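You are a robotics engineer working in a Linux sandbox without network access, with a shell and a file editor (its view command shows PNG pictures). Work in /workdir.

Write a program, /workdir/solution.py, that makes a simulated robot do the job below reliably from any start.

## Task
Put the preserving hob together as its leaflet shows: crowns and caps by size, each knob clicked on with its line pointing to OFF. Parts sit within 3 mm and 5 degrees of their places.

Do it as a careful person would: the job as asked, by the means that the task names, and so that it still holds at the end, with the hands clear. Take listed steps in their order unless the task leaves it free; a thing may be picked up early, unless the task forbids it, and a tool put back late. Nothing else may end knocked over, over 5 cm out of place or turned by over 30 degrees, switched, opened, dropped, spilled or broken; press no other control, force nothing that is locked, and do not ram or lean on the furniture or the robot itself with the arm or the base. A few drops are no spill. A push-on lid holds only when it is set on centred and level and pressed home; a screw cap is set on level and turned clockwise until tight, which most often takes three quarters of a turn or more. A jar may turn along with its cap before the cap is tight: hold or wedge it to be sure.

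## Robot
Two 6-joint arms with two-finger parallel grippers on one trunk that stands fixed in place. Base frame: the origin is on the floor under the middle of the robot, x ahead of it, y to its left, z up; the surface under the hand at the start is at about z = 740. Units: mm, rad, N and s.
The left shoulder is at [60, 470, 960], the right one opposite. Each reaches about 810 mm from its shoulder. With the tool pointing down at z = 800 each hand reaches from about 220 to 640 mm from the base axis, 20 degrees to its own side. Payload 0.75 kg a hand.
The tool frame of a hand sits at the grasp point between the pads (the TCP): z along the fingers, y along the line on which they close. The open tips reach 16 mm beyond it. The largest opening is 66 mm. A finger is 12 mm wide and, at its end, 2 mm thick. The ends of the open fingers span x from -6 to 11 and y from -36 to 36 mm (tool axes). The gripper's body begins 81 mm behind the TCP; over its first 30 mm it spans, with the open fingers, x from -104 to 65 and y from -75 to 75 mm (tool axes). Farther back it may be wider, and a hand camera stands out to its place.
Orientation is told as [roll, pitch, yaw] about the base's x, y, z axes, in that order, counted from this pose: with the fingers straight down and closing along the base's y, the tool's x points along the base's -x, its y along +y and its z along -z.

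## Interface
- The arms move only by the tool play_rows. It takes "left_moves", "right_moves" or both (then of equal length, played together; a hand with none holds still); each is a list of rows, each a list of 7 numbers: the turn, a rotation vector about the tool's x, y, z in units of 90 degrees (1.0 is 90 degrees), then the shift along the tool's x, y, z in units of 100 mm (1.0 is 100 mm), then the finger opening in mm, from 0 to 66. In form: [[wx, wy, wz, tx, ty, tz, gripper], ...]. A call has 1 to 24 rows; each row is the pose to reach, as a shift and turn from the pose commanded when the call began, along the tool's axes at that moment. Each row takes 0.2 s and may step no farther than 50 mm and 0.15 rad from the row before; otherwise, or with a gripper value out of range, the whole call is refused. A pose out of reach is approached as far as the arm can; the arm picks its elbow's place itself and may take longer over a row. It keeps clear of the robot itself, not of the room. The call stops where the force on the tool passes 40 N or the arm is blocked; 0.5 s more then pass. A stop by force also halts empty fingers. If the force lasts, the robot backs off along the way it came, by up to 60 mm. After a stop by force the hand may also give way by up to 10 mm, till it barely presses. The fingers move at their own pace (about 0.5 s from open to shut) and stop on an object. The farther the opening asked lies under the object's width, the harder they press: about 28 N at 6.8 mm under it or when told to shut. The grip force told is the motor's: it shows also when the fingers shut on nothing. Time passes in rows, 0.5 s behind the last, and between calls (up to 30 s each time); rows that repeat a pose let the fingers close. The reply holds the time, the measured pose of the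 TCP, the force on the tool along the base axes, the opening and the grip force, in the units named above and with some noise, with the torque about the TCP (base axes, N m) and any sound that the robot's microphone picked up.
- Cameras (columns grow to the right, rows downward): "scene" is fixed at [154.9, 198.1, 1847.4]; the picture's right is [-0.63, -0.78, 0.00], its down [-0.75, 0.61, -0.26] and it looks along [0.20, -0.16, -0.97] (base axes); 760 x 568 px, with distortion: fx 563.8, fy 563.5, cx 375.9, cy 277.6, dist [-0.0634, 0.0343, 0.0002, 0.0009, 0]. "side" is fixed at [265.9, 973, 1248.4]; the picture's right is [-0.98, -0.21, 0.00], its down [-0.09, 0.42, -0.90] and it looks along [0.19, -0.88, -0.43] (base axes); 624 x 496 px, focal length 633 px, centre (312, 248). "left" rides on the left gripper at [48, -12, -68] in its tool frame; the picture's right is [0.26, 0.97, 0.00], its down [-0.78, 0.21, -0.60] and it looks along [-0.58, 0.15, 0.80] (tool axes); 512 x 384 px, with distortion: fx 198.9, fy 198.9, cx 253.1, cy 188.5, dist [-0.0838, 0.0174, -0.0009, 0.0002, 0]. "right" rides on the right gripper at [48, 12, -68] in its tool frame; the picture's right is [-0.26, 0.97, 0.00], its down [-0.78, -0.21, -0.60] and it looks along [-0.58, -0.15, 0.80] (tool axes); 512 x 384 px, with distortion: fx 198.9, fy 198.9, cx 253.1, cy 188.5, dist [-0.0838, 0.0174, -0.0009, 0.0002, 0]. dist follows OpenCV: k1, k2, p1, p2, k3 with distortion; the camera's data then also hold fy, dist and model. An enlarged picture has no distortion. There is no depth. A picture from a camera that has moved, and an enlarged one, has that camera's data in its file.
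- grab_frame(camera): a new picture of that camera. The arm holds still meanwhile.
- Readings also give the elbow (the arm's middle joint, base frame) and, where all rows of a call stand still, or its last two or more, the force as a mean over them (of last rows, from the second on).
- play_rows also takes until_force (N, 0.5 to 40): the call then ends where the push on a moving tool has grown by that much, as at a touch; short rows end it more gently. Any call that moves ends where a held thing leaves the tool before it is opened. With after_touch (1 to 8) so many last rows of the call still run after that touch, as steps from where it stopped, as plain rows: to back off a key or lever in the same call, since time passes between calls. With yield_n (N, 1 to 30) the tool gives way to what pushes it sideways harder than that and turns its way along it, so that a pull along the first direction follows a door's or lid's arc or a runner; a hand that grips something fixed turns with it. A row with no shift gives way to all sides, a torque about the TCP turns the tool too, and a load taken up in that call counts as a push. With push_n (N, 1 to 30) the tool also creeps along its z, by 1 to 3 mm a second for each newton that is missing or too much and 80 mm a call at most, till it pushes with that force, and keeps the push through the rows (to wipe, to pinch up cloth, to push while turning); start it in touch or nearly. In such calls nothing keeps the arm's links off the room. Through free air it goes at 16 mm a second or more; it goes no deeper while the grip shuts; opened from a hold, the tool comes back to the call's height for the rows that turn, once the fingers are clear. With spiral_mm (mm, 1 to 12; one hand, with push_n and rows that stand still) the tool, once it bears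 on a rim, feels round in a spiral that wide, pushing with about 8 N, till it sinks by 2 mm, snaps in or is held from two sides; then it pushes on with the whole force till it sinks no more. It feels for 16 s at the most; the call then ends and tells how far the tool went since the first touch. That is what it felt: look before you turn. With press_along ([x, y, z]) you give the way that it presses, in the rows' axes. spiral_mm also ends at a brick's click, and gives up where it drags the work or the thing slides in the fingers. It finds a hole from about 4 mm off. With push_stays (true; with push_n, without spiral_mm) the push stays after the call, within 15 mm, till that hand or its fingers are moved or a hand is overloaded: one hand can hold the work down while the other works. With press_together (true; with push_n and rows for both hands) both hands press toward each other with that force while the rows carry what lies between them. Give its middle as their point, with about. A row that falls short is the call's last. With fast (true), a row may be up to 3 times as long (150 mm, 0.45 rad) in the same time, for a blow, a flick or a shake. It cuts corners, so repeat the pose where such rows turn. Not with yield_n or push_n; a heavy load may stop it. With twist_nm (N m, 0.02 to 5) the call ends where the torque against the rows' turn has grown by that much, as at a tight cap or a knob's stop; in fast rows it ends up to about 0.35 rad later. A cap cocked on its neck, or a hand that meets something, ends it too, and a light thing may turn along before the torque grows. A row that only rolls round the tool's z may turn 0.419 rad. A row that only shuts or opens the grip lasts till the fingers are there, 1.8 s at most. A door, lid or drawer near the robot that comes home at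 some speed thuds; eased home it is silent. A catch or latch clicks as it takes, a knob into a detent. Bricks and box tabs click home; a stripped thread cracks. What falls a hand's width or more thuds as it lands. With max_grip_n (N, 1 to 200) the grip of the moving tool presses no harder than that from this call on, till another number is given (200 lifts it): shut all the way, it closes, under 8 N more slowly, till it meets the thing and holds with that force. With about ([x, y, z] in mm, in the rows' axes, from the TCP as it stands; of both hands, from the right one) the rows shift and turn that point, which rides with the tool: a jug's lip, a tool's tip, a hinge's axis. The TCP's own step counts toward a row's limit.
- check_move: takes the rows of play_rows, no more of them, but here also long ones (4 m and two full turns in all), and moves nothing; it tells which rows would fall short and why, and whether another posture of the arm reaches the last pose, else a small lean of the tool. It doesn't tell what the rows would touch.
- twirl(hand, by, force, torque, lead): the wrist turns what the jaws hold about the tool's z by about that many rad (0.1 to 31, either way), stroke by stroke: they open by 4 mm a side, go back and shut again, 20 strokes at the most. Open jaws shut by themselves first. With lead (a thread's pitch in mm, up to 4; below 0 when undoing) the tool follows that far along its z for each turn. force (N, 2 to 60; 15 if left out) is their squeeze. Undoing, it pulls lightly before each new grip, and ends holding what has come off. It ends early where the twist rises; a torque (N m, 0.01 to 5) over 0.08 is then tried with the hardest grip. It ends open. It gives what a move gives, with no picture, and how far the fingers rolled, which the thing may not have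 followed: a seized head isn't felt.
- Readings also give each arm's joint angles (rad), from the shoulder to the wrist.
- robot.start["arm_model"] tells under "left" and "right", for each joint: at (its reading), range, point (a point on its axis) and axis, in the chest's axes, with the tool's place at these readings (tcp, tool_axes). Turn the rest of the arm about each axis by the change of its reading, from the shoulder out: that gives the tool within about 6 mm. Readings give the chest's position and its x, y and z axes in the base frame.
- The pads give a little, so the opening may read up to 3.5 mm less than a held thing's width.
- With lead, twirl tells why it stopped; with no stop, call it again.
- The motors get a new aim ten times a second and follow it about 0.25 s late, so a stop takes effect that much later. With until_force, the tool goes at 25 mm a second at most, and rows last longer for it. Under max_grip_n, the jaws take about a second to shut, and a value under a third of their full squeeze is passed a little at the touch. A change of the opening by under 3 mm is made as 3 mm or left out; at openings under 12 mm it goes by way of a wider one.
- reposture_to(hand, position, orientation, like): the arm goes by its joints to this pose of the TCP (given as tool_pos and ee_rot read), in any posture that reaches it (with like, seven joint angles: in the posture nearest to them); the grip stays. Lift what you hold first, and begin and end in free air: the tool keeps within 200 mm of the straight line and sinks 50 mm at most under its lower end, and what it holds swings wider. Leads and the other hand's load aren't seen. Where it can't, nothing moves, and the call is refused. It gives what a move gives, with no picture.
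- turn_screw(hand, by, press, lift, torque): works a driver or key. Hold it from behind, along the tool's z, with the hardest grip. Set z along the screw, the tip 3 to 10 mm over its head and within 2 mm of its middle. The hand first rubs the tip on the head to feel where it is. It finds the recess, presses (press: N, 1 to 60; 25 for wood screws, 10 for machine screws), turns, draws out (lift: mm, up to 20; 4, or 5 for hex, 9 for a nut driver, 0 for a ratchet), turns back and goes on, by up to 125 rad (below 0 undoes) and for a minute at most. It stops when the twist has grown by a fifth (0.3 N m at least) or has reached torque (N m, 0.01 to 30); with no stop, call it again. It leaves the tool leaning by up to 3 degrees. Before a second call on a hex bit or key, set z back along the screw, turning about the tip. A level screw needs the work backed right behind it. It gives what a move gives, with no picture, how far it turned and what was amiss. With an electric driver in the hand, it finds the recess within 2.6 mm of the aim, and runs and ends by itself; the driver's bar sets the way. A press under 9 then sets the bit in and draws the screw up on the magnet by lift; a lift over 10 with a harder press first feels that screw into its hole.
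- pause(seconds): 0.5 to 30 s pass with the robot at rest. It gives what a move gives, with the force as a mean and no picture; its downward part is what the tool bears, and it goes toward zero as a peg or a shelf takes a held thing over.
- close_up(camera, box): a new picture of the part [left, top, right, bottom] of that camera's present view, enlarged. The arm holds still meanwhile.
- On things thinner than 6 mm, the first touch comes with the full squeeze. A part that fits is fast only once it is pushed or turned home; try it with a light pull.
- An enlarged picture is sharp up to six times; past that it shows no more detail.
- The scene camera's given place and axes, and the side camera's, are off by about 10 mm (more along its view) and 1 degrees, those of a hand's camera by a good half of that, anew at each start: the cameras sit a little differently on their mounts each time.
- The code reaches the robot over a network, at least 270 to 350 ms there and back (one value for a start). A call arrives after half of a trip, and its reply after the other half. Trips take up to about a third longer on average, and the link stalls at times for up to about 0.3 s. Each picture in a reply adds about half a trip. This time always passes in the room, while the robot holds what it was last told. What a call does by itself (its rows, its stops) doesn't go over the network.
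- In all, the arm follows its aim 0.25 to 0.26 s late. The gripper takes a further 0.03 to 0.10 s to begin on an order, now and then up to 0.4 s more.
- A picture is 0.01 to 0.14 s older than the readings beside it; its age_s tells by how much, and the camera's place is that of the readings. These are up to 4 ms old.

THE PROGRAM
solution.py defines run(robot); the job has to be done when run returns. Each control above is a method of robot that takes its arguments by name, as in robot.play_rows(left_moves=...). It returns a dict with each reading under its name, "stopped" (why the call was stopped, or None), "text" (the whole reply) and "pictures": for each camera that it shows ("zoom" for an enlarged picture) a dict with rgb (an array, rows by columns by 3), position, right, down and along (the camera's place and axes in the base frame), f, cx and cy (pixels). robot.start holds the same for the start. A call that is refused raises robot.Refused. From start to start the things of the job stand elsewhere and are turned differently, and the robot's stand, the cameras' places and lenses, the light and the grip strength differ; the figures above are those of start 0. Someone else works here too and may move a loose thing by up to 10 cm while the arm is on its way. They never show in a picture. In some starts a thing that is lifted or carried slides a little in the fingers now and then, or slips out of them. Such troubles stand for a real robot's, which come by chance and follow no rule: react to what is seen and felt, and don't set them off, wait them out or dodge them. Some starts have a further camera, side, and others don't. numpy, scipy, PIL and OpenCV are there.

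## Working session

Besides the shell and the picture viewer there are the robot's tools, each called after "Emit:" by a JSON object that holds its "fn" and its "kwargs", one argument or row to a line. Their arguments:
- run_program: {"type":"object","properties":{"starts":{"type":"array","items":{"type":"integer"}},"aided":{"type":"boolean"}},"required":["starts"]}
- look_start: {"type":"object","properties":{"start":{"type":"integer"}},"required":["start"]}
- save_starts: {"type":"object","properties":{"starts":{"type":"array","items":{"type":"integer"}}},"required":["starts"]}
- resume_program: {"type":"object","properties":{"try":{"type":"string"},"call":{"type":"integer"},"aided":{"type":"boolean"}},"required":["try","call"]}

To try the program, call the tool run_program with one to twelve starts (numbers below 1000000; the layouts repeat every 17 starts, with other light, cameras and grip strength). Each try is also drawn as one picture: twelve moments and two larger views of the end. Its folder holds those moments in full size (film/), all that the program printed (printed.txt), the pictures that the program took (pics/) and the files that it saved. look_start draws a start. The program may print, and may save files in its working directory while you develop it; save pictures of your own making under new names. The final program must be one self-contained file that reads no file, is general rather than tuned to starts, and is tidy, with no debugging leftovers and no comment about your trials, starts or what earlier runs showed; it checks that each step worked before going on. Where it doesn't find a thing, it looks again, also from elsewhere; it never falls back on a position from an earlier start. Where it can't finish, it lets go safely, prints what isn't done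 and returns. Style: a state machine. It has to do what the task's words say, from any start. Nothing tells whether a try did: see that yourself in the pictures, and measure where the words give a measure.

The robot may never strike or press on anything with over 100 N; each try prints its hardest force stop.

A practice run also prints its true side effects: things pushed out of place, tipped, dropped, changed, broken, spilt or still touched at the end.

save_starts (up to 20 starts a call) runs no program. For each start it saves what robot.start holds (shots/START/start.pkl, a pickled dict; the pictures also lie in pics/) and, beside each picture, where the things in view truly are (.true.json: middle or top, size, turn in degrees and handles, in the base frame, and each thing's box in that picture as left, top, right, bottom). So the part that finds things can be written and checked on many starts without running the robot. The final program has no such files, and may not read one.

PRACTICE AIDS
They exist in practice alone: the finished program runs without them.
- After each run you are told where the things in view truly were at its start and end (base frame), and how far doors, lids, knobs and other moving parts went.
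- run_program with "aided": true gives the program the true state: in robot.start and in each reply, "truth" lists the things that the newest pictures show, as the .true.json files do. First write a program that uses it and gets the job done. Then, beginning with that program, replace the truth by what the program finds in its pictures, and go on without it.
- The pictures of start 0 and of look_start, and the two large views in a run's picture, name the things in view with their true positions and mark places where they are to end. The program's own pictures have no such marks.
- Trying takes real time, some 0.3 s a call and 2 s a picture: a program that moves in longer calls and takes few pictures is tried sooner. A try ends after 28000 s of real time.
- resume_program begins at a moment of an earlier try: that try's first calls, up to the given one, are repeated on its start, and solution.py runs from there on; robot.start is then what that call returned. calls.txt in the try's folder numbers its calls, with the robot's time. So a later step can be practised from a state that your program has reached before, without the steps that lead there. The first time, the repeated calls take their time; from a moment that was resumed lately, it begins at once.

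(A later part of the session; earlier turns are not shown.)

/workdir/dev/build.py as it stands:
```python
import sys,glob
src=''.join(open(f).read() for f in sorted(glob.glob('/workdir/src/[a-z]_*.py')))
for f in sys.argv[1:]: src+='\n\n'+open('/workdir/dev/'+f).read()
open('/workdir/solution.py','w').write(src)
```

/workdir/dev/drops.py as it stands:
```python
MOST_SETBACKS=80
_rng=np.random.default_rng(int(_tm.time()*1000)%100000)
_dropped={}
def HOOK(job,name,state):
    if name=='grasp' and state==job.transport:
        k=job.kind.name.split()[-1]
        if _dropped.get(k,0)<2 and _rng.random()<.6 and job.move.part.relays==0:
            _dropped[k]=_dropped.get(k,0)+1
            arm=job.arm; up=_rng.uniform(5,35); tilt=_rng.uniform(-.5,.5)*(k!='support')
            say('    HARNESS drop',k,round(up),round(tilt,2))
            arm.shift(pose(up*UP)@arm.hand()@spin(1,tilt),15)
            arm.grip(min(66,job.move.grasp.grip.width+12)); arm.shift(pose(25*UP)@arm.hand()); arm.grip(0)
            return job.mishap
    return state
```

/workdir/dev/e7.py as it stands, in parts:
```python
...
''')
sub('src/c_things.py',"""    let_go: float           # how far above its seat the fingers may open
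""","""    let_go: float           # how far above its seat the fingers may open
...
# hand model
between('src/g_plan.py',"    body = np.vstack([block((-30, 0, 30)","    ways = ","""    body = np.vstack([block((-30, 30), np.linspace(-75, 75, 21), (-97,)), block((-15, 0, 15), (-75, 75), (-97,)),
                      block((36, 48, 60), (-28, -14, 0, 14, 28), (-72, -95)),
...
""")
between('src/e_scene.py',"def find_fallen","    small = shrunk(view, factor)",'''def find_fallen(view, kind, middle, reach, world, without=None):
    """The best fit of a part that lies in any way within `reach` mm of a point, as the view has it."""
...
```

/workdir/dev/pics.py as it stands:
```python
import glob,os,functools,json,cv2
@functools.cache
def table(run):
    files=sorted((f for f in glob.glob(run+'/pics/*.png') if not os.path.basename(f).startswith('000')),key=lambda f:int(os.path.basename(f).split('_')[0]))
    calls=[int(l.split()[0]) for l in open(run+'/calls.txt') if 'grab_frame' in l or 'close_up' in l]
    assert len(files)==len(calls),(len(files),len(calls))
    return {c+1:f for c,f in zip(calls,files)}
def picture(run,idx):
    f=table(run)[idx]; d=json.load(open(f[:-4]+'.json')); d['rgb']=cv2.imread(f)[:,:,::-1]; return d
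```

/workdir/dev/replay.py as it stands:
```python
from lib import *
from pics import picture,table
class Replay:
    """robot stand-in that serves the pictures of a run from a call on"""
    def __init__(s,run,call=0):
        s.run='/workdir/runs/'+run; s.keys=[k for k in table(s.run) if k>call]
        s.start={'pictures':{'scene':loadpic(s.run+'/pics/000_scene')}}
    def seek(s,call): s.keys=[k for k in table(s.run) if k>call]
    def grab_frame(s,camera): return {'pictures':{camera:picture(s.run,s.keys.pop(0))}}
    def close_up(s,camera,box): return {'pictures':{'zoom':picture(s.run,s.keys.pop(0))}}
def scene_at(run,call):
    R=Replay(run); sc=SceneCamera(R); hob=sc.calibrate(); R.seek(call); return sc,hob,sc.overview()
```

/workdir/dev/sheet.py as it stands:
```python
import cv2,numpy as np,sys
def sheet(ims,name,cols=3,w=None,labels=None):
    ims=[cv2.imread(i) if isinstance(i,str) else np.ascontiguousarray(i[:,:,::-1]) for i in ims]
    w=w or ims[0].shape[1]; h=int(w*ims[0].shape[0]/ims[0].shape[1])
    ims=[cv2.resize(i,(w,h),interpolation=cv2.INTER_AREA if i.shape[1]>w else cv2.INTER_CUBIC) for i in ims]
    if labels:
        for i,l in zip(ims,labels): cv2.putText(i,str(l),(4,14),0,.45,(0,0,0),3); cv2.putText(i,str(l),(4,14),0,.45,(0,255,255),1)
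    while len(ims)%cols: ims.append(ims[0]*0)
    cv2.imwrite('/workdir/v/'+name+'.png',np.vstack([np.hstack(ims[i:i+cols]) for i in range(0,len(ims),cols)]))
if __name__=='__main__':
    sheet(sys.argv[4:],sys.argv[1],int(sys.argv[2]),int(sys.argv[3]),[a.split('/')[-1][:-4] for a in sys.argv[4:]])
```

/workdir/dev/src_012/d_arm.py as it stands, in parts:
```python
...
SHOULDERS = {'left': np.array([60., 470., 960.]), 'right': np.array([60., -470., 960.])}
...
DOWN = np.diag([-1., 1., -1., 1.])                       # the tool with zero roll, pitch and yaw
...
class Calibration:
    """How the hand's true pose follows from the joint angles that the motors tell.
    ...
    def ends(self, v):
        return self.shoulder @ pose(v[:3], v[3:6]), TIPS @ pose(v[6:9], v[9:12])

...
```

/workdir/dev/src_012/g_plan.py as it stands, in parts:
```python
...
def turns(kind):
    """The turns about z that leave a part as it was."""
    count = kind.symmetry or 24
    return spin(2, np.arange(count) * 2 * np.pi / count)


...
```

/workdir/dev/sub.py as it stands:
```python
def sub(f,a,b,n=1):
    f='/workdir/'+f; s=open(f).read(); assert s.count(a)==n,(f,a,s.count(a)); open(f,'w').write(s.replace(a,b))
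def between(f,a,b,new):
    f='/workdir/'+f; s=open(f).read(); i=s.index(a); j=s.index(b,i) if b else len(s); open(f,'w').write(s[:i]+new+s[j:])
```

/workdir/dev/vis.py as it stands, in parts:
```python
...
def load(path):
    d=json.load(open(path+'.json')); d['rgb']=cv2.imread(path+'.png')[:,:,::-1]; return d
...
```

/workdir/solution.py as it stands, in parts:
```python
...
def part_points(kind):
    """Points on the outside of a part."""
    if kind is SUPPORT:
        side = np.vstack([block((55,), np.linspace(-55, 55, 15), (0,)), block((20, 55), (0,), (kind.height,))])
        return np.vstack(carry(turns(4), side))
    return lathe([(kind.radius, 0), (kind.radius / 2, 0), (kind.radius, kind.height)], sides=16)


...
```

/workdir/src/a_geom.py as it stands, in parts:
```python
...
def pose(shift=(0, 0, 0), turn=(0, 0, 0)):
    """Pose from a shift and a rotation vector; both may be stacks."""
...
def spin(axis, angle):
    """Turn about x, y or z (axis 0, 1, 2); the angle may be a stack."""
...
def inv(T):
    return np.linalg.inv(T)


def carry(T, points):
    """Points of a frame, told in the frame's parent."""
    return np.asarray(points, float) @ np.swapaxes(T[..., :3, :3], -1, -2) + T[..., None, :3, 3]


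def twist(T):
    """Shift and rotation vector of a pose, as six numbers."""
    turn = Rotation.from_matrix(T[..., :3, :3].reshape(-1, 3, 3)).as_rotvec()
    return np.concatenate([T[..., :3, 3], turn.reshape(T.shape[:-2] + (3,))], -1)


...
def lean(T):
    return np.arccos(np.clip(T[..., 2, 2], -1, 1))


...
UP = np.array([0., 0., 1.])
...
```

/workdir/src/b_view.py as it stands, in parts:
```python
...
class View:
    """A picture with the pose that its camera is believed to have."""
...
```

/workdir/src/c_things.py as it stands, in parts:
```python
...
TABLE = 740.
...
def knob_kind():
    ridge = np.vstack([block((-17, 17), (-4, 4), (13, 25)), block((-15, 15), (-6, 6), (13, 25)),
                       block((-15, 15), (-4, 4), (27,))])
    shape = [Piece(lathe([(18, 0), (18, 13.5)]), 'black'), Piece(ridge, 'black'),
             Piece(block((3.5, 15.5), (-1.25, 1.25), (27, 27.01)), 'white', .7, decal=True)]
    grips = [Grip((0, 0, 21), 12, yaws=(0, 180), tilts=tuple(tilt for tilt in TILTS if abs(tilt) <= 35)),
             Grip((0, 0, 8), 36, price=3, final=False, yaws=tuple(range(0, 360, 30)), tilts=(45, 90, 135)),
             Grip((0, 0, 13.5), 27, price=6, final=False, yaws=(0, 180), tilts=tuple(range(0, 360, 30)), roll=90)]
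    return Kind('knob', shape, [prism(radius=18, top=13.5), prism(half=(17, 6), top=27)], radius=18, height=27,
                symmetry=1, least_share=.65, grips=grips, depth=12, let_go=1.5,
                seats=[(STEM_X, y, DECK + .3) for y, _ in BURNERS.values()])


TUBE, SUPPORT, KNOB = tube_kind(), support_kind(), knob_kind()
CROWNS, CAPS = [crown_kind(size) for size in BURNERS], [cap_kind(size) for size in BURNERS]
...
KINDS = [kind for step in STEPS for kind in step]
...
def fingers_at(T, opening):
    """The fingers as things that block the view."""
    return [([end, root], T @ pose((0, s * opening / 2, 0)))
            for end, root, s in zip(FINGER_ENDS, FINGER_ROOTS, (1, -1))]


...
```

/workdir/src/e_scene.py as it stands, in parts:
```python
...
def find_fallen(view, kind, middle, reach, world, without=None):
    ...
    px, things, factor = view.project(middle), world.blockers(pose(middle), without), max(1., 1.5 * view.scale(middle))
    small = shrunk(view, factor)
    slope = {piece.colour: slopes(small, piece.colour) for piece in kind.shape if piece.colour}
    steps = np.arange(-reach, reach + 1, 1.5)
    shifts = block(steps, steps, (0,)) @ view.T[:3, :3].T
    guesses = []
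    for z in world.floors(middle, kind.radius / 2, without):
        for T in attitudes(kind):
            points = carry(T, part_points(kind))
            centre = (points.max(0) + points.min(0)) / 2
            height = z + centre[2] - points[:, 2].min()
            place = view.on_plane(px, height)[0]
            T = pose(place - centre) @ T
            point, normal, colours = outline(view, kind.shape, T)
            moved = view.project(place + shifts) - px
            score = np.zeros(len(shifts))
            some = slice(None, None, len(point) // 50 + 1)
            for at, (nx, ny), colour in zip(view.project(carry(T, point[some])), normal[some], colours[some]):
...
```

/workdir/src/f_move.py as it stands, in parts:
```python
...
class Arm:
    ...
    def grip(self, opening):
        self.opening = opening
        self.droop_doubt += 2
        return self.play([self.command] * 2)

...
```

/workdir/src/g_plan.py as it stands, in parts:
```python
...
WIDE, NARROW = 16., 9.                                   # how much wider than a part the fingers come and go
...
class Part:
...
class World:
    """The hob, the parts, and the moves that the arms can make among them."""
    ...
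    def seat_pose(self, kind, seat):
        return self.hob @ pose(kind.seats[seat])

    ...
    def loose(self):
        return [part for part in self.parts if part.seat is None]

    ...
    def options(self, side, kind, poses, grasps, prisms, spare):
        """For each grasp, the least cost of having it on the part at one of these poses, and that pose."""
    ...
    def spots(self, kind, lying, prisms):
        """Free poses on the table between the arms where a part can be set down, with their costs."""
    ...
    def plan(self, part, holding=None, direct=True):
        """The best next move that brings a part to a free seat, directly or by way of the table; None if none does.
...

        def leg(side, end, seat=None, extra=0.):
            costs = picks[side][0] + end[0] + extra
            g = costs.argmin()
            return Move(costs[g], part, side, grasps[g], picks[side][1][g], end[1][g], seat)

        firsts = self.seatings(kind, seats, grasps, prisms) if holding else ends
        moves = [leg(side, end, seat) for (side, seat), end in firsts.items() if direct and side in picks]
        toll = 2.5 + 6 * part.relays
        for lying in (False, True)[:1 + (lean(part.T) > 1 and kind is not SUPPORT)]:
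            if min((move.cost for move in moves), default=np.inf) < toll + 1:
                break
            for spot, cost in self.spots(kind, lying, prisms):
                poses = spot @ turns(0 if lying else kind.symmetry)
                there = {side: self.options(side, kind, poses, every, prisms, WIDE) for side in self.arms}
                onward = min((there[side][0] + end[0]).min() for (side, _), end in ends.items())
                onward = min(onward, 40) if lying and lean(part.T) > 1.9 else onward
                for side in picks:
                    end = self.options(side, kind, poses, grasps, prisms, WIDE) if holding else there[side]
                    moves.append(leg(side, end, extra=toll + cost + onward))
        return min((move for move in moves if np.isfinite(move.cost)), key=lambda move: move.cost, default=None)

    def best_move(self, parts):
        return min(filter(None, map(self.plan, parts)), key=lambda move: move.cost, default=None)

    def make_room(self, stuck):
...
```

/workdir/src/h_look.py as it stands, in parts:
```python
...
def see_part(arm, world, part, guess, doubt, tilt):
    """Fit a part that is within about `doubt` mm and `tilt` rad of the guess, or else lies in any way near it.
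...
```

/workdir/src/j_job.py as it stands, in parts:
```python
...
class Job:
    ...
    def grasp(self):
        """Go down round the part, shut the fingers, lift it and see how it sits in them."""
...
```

```bash
cd /workdir/dev; cat t19.py; time python3 t7.py 2>&1 | tail -20 | cut -c1-250
```

```text
from replay import *
class A:
    def __init__(s,side): s.calibration=Calibration(side)
run,call0,call=sys.argv[1],int(sys.argv[2]),int(sys.argv[3])
sc,hob,top0=scene_at(run,call0); sc,hob,top=scene_at(run,call)
w=World({h:A(h) for h in SHOULDERS},hob,find_leaflet(top,hob),table_front(top,hob)); print(hob[:3,3],w.front)
for s in map(int,sys.argv[4:]): w.parts.append(Part(TUBE,w.seat_pose(TUBE,s),s))
w.admit(standing_parts(top,w)); w.admit(fallen_parts(top,top0,w))
p=w.parts[-1]; print(p.kind.name,p.T[:3,3],p.T[:3,2],len(w.parts))
pr=w.prisms(p); ev=grasps_on(TUBE)
o=w.options('left',TUBE,p.T@turns(0),ev,pr,WIDE)[0]
print({t:round(c,1) for t,c in zip(TILTS,o) if np.isfinite(c)}, (m:=w.plan(p)) and (m.cost,m.seat))
print([(T[:3,3],c) for T,c in w.spots(TUBE,True,pr)][:3])
cv2.imwrite('v/a.png',top.rgb[:,:,::-1])
0 [503.  60.] 15 21 14.8 tuL0(0|81) tuR16(1|71) tuL16(1|67) crR16(2|64) crR>8(4|67) crL0(1|71) crR>0(4|104) crL16(2|67) caR16(3|69) caR>0(6|103) caL0(2|71) caR>8(6|86) caL16(2|65) suL16(2|69) suL8(3|113) suL>0(7|169) suR23(3|69) knR0(0|80) knL0(1|128
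1 [503.  10.] 15 19 11.1 tuL8(1|72) tuL23(3|58) tuL>8(4|104) tuR8(1|72) crR8(1|70) crR29(3|65) crR>29(6|70) crL8(1|82) caR8(2|70) caR29(5|64) caR>16(7|77) caL8(2|81) suL8(3|93) suL29(4|61) suL>0(6|151) suR16(2|88) knL0(0|84) knR0(0|106) knR16(2|59)
2 [553.  10.] 15 19 16.7 tuL16(1|72) tuR29(3|59) tuL35(5|63) crR23(3|80) crR>16(5|83) crL16(2|72) crR40(6|63) caR16(3|59) caR40(7|63) caR>16(8|83) caL16(3|70) suL16(3|81) suL>0(6|126) suR16(2|70) suL45(6|62) knR0(0|78) knR>0(3|73) knL0(0|70) knR29(4|
3 [553.  60.] 15 21 11.0 tuL8(1|68) tuL29(3|74) tuL>8(5|85) tuR29(2|76) crR29(3|68) crR>8(7|66) crL29(3|73) crR>29(7|61) crL8(1|68) caR29(4|75) caR>0(8|130) caL29(4|72) caR>0(8|130) caL23(3|76) suL8(3|80) suL29(4|67) suR45(7|62) knL0(0|106) knR8(1|67
4 [503.  10.] 15 18 10.6 tuL8(1|83) tuR8(1|72) tuL23(3|58) crR8(1|70) crR29(4|65) crR>16(4|77) crL8(1|82) caR8(2|70) caR29(5|64) caR>8(7|65) caL8(2|81) suL8(3|93) suL29(4|61) suL>0(6|151) suR16(2|88) knR0(0|76) knL16(1|73) knR16(2|62)
5 [503.  60.] 15 21 11.6 tuL0(1|81) tuL16(2|67) tuL>8(4|87) tuR16(1|71) crR16(2|64) crR>0(4|133) crL16(2|67) crR>16(6|64) crL0(1|80) caR16(3|69) caR>8(6|126) caL16(2|65) caR>0(7|143) caL23(3|78) suL16(2|69) suL8(3|113) suL>16(7|68) suR16(3|72) knL0(0
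6 [503. -40.] 15 21 13.9 tuL16(1|82) tuL>0(3|121) tuR8(1|90) tuL>0(4|127) tuR23(2|78) crR0(1|71) crR23(2|76) crR>0(5|95) crL16(1|77) caR0(2|69) caR23(4|72) caR>8(7|122) caL16(2|77) suL8(3|65) suL>0(6|146) suR8(2|76) suL>16(7|62) suR23(3|71) knR0(0|12
7 [553.  10.] 15 20 16.7 tuL16(1|72) tuL>0(4|124) tuR23(2|74) tuL35(6|61) crR16(2|56) crR>16(5|80) crL16(2|72) crR45(7|67) caR16(3|59) caR40(7|63) caR>16(8|65) caL16(3|70) suL16(3|81) suL>0(6|131) suR16(2|70) suL45(7|54) knR0(0|73) knR>0(3|73) knL0(0
8 [503. 110.] 15 18 10.8 tuL0(0|99) tuL8(1|69) tuL29(4|62) crR29(3|68) crR>8(4|89) crL8(1|69) crR>16(5|67) crL0(1|68) caL23(4|61) caR23(4|60) caR>8(6|93) caL8(2|67) suL8(2|80) suL8(3|128) suL35(6|55) knL0(0|99) knL0(0|104) knL23(2|71)
9 [503.  10.] 15 19 12.7 tuL8(1|83) tuL23(3|58) tuL>0(3|90) tuR8(1|72) crR8(1|70) crR29(4|65) crR>0(4|77) crL8(1|82) caR8(2|70) caR29(5|65) caR>0(7|76) caL8(2|81) suL8(3|93) suL29(4|61) suL>0(7|169) suR23(3|70) knR8(0|85) knL8(1|77) knR16(2|59)
10 [553. 110.] 15 19 10.9 tuL8(1|88) tuL23(2|82) tuL40(6|60) crR>8(5|69) crL8(1|87) crR35(5|62) crR>8(6|70) crL23(2|81) caR35(5|64) caR>0(6|84) caL8(2|86) caR>0(7|84) caL23(3|81) suL16(2|66) suL8(3|101) suL50(10|47) knL0(1|124) knL0(1|78) knR23(3|66)
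11 [553. 110.] 15 19 11.6 tuL8(1|88) tuL23(2|82) tuL40(6|60) crR35(5|62) crR>16(6|85) crL23(2|81) crR>29(8|53) crL16(1|80) caR35(5|64) caR>0(6|108) caL16(2|80) caR>0(7|101) caL23(3|81) suL16(3|66) suL8(3|101) suL50(10|47) knL0(0|111) knL8(0|90) knR23
12 [553.  10.] 15 19 11.6 tuL16(1|72) tuL>0(4|123) tuR23(2|84) tuL35(5|63) crR23(2|80) crR40(6|63) crR>8(6|67) crL23(2|66) caR16(3|59) caR40(7|63) caR>0(8|136) caL23(3|66) suL16(3|81) suL45(6|62) suL>0(6|128) suR23(3|66) knR0(0|78) knL0(1|86) knL23(2
13 [503.  60.] 15 20 12.0 tuL0(0|81) tuL16(2|67) tuL40(8|59) crR16(2|64) crR>0(5|78) crL16(2|67) crR>16(5|74) crL0(1|76) caR16(3|69) caR>0(6|107) caL0(2|76) caR>0(7|107) caL16(2|65) suL16(3|69) suL8(3|113) suL>29(9|60) suR16(3|72) knL0(0|132) knR0(1|
14 [553.  10.] 15 19 13.4 tuL16(1|72) tuR16(2|61) tuL35(4|62) crR23(3|80) crR>8(4|84) crL16(1|72) crR40(6|63) caR16(3|59) caR40(7|63) caR>8(7|84) caL16(3|70) suL16(3|81) suL>0(6|93) suR16(2|70) suL45(6|62) knR0(0|78) knL0(1|91) knR>0(5|104) knL23(2|6
15 [553.  10.] 15 19 12.2 tuL16(1|72) tuR23(2|84) tuR40(6|63) crR23(3|80) crR>16(5|83) crL16(2|72) crR40(5|63) caR16(3|59) caR40(7|63) caR>8(8|74) caL16(3|70) suL16(3|81) suL>0(6|131) suR16(2|70) suL45(6|62) knL0(0|88) knR0(0|78) knR>0(5|104) knL23(2
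16 [503. -40.] 15 19 9.3 tuR0(1|71) tuL16(1|82) tuR23(2|78) crR0(1|71) crR23(2|76) crR>0(4|74) crL16(2|81) caR0(2|69) caR23(4|72) caR>0(7|74) caL16(3|80) suL8(3|65) suL>0(6|128) suR8(2|76) suL>0(6|164) suR23(3|71) knL8(1|67) knR0(1|128) knR8(1|83)
real	3m31.628s
user	3m29.142s
sys	0m1.907s
```

```bash
cd /workdir/dev; grep -n "None\|STUCK\|FAIL" t7.py | head -5; cat > t27.py <<'E'
from lib import *
from pics import picture
class A:
    def __init__(s,side,v): s.calibration=Calibration(side); s.calibration.values=v
def world_at(run,n):
    D=pickle.load(open('/workdir/runs/'+run+'/dbg.pkl','rb')); W=[w for w in D['worlds'] if w['n']<=n][-1]
    w=World({h:A(h,W['cal'][h]) for h in SHOULDERS},W['hob'],W['leaflet'],W['front']); w.parts=[Part(KINDS[k],T,s,r) for k,T,s,r in W['parts']]; return w,D
class FakeArm:
    def __init__(s,run,rec,w): s.run,s.rec,s.w='/workdir/runs/'+run,rec,w
    def v(s,i):
        idx,T,hand,_=s.rec['views'][-1]; p=picture(s.run,i); v=View(p,T,fingers_at(hand,s.w)); v.hand=hand; return v
    def look(s): return s.v(s.rec['views'][0][0]-1 if len(s.rec['views'])==1 else s.rec['views'][0][0])
    def look_closer(s,*a): return s.v(s.rec['views'][-1][0])
def chain(w,p):
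    out=[]
    for _ in range(5):
        t=time.time(); m=w.plan(p)
        if m is None: out.append('NONE'); break
        out.append(f'{m.side[0]} w{m.grasp.grip.width} t{np.degrees(lean(m.source@m.grasp.T@DOWN)):.0f} c{m.cost:.1f} ->{m.seat} lean{np.degrees(lean(m.target)):.0f} {time.time()-t:.0f}s')
        if m.seat is not None: break
        p.T=m.target; p.relays+=1
    return ' | '.join(out)
if __name__=='__main__':
    w,D=world_at('014_start2',1150); p=w.loose()[0]; print(len(w.loose()),p.T[:3,3],p.T[:3,2],chain(w,p))
    w,D=world_at('014_start11',468); p=[p for p in w.parts if p.kind is CAPS[2]][0]; p.T=w.seat_pose(p.kind,0); p.seat=0
    rec=D['fits'][79]; a=FakeArm('014_start11',rec,66); a.look=lambda:a.v(499); a.look_closer=lambda *k:a.v(500)
    f,_=see_part(a,w,p,p.T,3,.04); print(f.share,f.count,twist(inv(p.T)@f.T)); p.T=f.T; p.seat=None; print(chain(w,p))
    for run,n in(('014_start1',273),('014_start6',341)):
      for kind in CROWNS+CAPS:
        w,D=world_at(run,n)
        for q in w.parts:
            if kind in CAPS and q.kind in CROWNS: q.T=w.seat_pose(q.kind,0); q.seat=0
        p=[p for p in w.parts if p.kind is kind][0]; p.T=p.T@pose(kind.height*UP,(np.pi,0,0)); print(run,kind.name,p.T[:2,3],chain(w,p))
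E
python3 t27.py
```

```text
15:            todo=[p for p in w.parts if p.kind in step and p.seat is None]
18:            if not M: out.append('FAIL '+todo[0].kind.name); break
19:            m=min(M,key=lambda m:m.cost); p=m.part; p.T=m.target; p.seat=m.seat; p.relays+=m.seat is None
20:            out.append(f"{p.kind.name.split()[-1][:2]}{m.side[0].upper()}{'>' if m.seat is None else ''}{np.degrees(lean(m.grasp.T@DOWN)):.0f}({m.cost:.0f}|{min(w.arms[m.side].calibration.joints(np.array([m.source,m.target])@m.grasp.T)[:,2])*100:.0f})")
2 [381.94  96.91 740.  ] [-0.  0.  1.] l w12 t0 c0.2 ->0 lean0 0s
0.9716981132075472 103 [-4.45 -9.02  6.39 -0.    0.   -0.  ]
r w52.0 t35 c4.2 ->0 lean0 1s
014_start1 large crown [ 704.18 -275.23] r w58.0 t40 c19.5 ->None lean90 1s | l w58.0 t40 c7.6 ->0 lean0 0s
014_start1 small crown [ 618.09 -341.68] r w42.0 t40 c17.5 ->None lean90 1s | l w42.0 t40 c7.2 ->0 lean0 0s
014_start1 medium crown [ 414.4  -279.52] r w50.0 t40 c17.8 ->None lean90 1s | r w50.0 t40 c7.3 ->0 lean0 0s
014_start1 large cap [ 338.24 -272.78] r w60.0 t40 c20.4 ->None lean90 1s | l w60.0 t45 c8.4 ->0 lean0 0s
014_start1 small cap [ 353.87 -359.81] r w44.0 t40 c19.2 ->None lean90 2s | l w44.0 t40 c7.2 ->0 lean0 0s
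014_start1 medium cap [ 428.64 -389.53] r w52.0 t40 c50.4 ->None lean90 2s | l w52.0 t0 c15.3 ->None lean90 2s | r w52.0 t45 c6.1 ->0 lean0 0s
014_start6 large crown [ 572.39 -334.48] r w58.0 t45 c19.2 ->None lean90 1s | l w58.0 t40 c7.7 ->0 lean0 0s
014_start6 small crown [ 642.09 -428.58] r w42.0 t45 c17.7 ->None lean90 2s | l w42.0 t45 c6.9 ->0 lean0 0s
014_start6 medium crown [ 500.97 -330.69] r w50.0 t40 c49.8 ->None lean90 1s | l w50.0 t0 c15.6 ->None lean90 1s | r w50.0 t45 c6.7 ->0 lean0 0s
014_start6 large cap [ 330.99 -311.33] r w60.0 t40 c18.9 ->None lean90 1s | l w60.0 t45 c7.3 ->0 lean0 0s
014_start6 small cap [ 314.69 -427.09] r w44.0 t40 c18.3 ->None lean90 1s | l w44.0 t45 c6.6 ->0 lean0 0s
014_start6 medium cap [ 384.99 -428.46] r w52.0 t40 c50.3 ->None lean90 1s | l w52.0 t0 c15.5 ->None lean90 1s | r w52.0 t45 c6.3 ->0 lean0 0s
```

```bash
cd /workdir/dev; cat > t28.py <<'E'
from t27 import *
w,D=world_at('014_start2',1150); p=w.loose()[1]; print(p.T[:3,3],p.T[:3,2],w.hob[:2,3],chain(w,p))
rng=np.random.default_rng(0)
for k in range(16):
    w,D=world_at('014_start2',1150); p=w.loose()[1]; ang=(90,132,180,90)[k%4]
    T=spin(2,rng.uniform(0,6.3))@spin(1,np.radians(ang))@spin(2,rng.uniform(0,6.3) if ang!=132 else rng.choice([1,-1])*np.pi/2)
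    pts=carry(T,np.vstack([pc.corners for pc in KNOB.shape])); xy=(rng.uniform(330,430),rng.uniform(-200,-60)); p.T=pose((*xy,TABLE-pts[:,2].min()))@T
    print(ang,np.round(xy),chain(w,p))
E
python3 t28.py
```

```text
[435.85 -80.26 757.65] [1.   0.02 0.02] [563.85  12.03] NONE
90 [ 334. -198.] NONE
132 [391. -98.] r w36 t42 c48.7 ->None lean90 3s | NONE
180 [ 412. -200.] r w36 t45 c51.0 ->None lean90 3s | NONE
90 [ 403. -175.] r w36 t46 c14.7 ->None lean0 3s | l w12 t0 c0.5 ->0 lean0 0s
90 [ 360. -141.] NONE
132 [ 342. -106.] r w36 t3 c48.7 ->None lean90 3s | NONE
180 [368. -60.] r w36 t45 c50.9 ->None lean90 3s | NONE
90 [ 395. -104.] NONE
90 [ 402. -126.] r w36 t46 c14.7 ->None lean0 3s | l w12 t0 c0.8 ->0 lean0 0s
132 [419. -69.] r w36 t3 c49.8 ->None lean90 3s | NONE
180 [ 362. -117.] r w36 t45 c50.8 ->None lean90 3s | NONE
90 [ 419. -168.] r w36 t46 c13.9 ->None lean0 3s | l w12 t8 c0.5 ->0 lean0 0s
90 [413. -90.] NONE
132 [ 418. -192.] r w36 t3 c49.6 ->None lean90 3s | NONE
180 [375. -89.] r w36 t45 c50.9 ->None lean90 3s | NONE
90 [ 370. -172.] r w36 t46 c14.3 ->None lean0 3s | l w12 t0 c0.6 ->0 lean0 0s
```

```bash
cd /workdir/dev; cat > e8.py <<'E'
from sub import *
sub('src/c_things.py',"yaws=tuple(range(0, 360, 30)), tilts=(45, 90, 135))","yaws=tuple(range(0, 360, 20)), tilts=(45, 90, 135))")
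between('src/g_plan.py',"        toll = 2.5 + 6 * part.relays","        return min((move for move in moves if np.isfinite","""        toll = 2.5 + 6 * part.relays
        to_go = {side: np.min([ends[side, seat][0] for seat in seats], axis=0) for side in self.arms}
        for lying in (False, True)[:1 + (lean(part.T) > 1 and kind is not SUPPORT)]:
            if min((move.cost for move in moves), default=np.inf) < toll + 1:
                break
            from_spot = dict(to_go)
            for spot, cost in self.spots(kind, lying, prisms):
                poses = spot @ turns(0 if lying else kind.symmetry)
                there = {side: self.options(side, kind, poses, every, prisms, WIDE) for side in self.arms}
                onward = min((there[side][0] + from_spot[side]).min() for side in self.arms)
                extra = toll + cost + (min(onward, 50) if lying and part.relays < 2 else onward)
                for side in self.arms:
                    to_go[side] = np.minimum(to_go[side], there[side][0] + extra)
                for side in picks:
                    end = self.options(side, kind, poses, grasps, prisms, WIDE) if holding else there[side]
                    moves.append(leg(side, end, extra=extra))
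""")
E
python3 e8.py; python3 t28.py
```

```text
[435.85 -80.26 757.65] [1.   0.02 0.02] [563.85  12.03] r w36 t4 c20.3 ->None lean90 4s | r w36 t45 c20.0 ->None lean0 4s | l w12 t0 c0.6 ->0 lean0 0s
90 [ 334. -198.] r w27 t7 c22.5 ->None lean90 4s | r w36 t46 c20.3 ->None lean0 4s | l w12 t0 c0.6 ->0 lean0 0s
132 [391. -98.] r w36 t43 c22.1 ->None lean90 4s | r w36 t45 c19.5 ->None lean0 4s | l w12 t0 c0.3 ->0 lean0 0s
180 [ 412. -200.] r w36 t45 c25.5 ->None lean90 4s | l w36 t46 c20.5 ->None lean0 4s | l w12 t8 c0.5 ->0 lean0 0s
90 [ 403. -175.] r w36 t46 c14.7 ->None lean0 4s | l w12 t0 c0.5 ->0 lean0 0s
90 [ 360. -141.] r w36 t45 c13.7 ->None lean0 4s | l w12 t8 c0.4 ->0 lean0 0s
132 [ 342. -106.] r w36 t8 c23.4 ->None lean90 4s | l w36 t45 c20.1 ->None lean0 4s | l w12 t8 c0.4 ->0 lean0 0s
180 [368. -60.] l w36 t45 c25.3 ->None lean90 4s | r w36 t46 c20.6 ->None lean0 4s | l w12 t8 c0.5 ->0 lean0 0s
90 [ 395. -104.] r w36 t7 c19.5 ->None lean90 4s | r w36 t45 c19.4 ->None lean0 4s | l w12 t0 c0.5 ->0 lean0 0s
90 [ 402. -126.] r w36 t46 c14.1 ->None lean0 4s | l w12 t0 c0.6 ->0 lean0 0s
132 [419. -69.] r w36 t8 c23.5 ->None lean90 4s | l w36 t45 c20.8 ->None lean0 4s | l w12 t0 c1.1 ->0 lean0 0s
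180 [ 362. -117.] r w36 t45 c25.4 ->None lean90 4s | l w36 t46 c20.7 ->None lean0 4s | l w12 t0 c0.6 ->0 lean0 0s
90 [ 419. -168.] r w36 t45 c13.6 ->None lean0 4s | l w12 t0 c0.5 ->0 lean0 0s
90 [413. -90.] r w27 t0 c22.4 ->None lean90 4s | r w36 t46 c20.2 ->None lean0 4s | l w12 t0 c0.6 ->0 lean0 0s
132 [ 418. -192.] r w36 t43 c22.4 ->None lean90 4s | r w36 t45 c20.1 ->None lean0 4s | l w12 t0 c0.6 ->0 lean0 0s
180 [375. -89.] l w36 t45 c25.3 ->None lean90 4s | r w36 t46 c20.7 ->None lean0 4s | l w12 t0 c0.6 ->0 lean0 0s
90 [ 370. -172.] r w36 t45 c13.2 ->None lean0 4s | l w12 t0 c0.5 ->0 lean0 0s
```

```bash
cd /workdir/dev; python3 - <<'E'
from sub import *
sub('src/e_scene.py',"            points = carry(T, part_points(kind))\n","            points = carry(T, np.vstack([piece.corners for piece in kind.shape]))\n")
sub('dev/drops.py',"if _dropped.get(k,0)<2 and _rng.random()<.6 and job.move.part.relays==0:","if _dropped.get(k,0)<1+(k=='knob') and _rng.random()<.7 and job.move.part.relays==0 and job.move.source[0,3]>job.world.hob[0,3]-job.world.front+75:")
sub('dev/drops.py',"MOST_SETBACKS=80","CAP=2600")
E
python3 build.py dbg.py; python3 -c "import ast;ast.parse(open('/workdir/solution.py').read())"
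```

```text
(no output)
```

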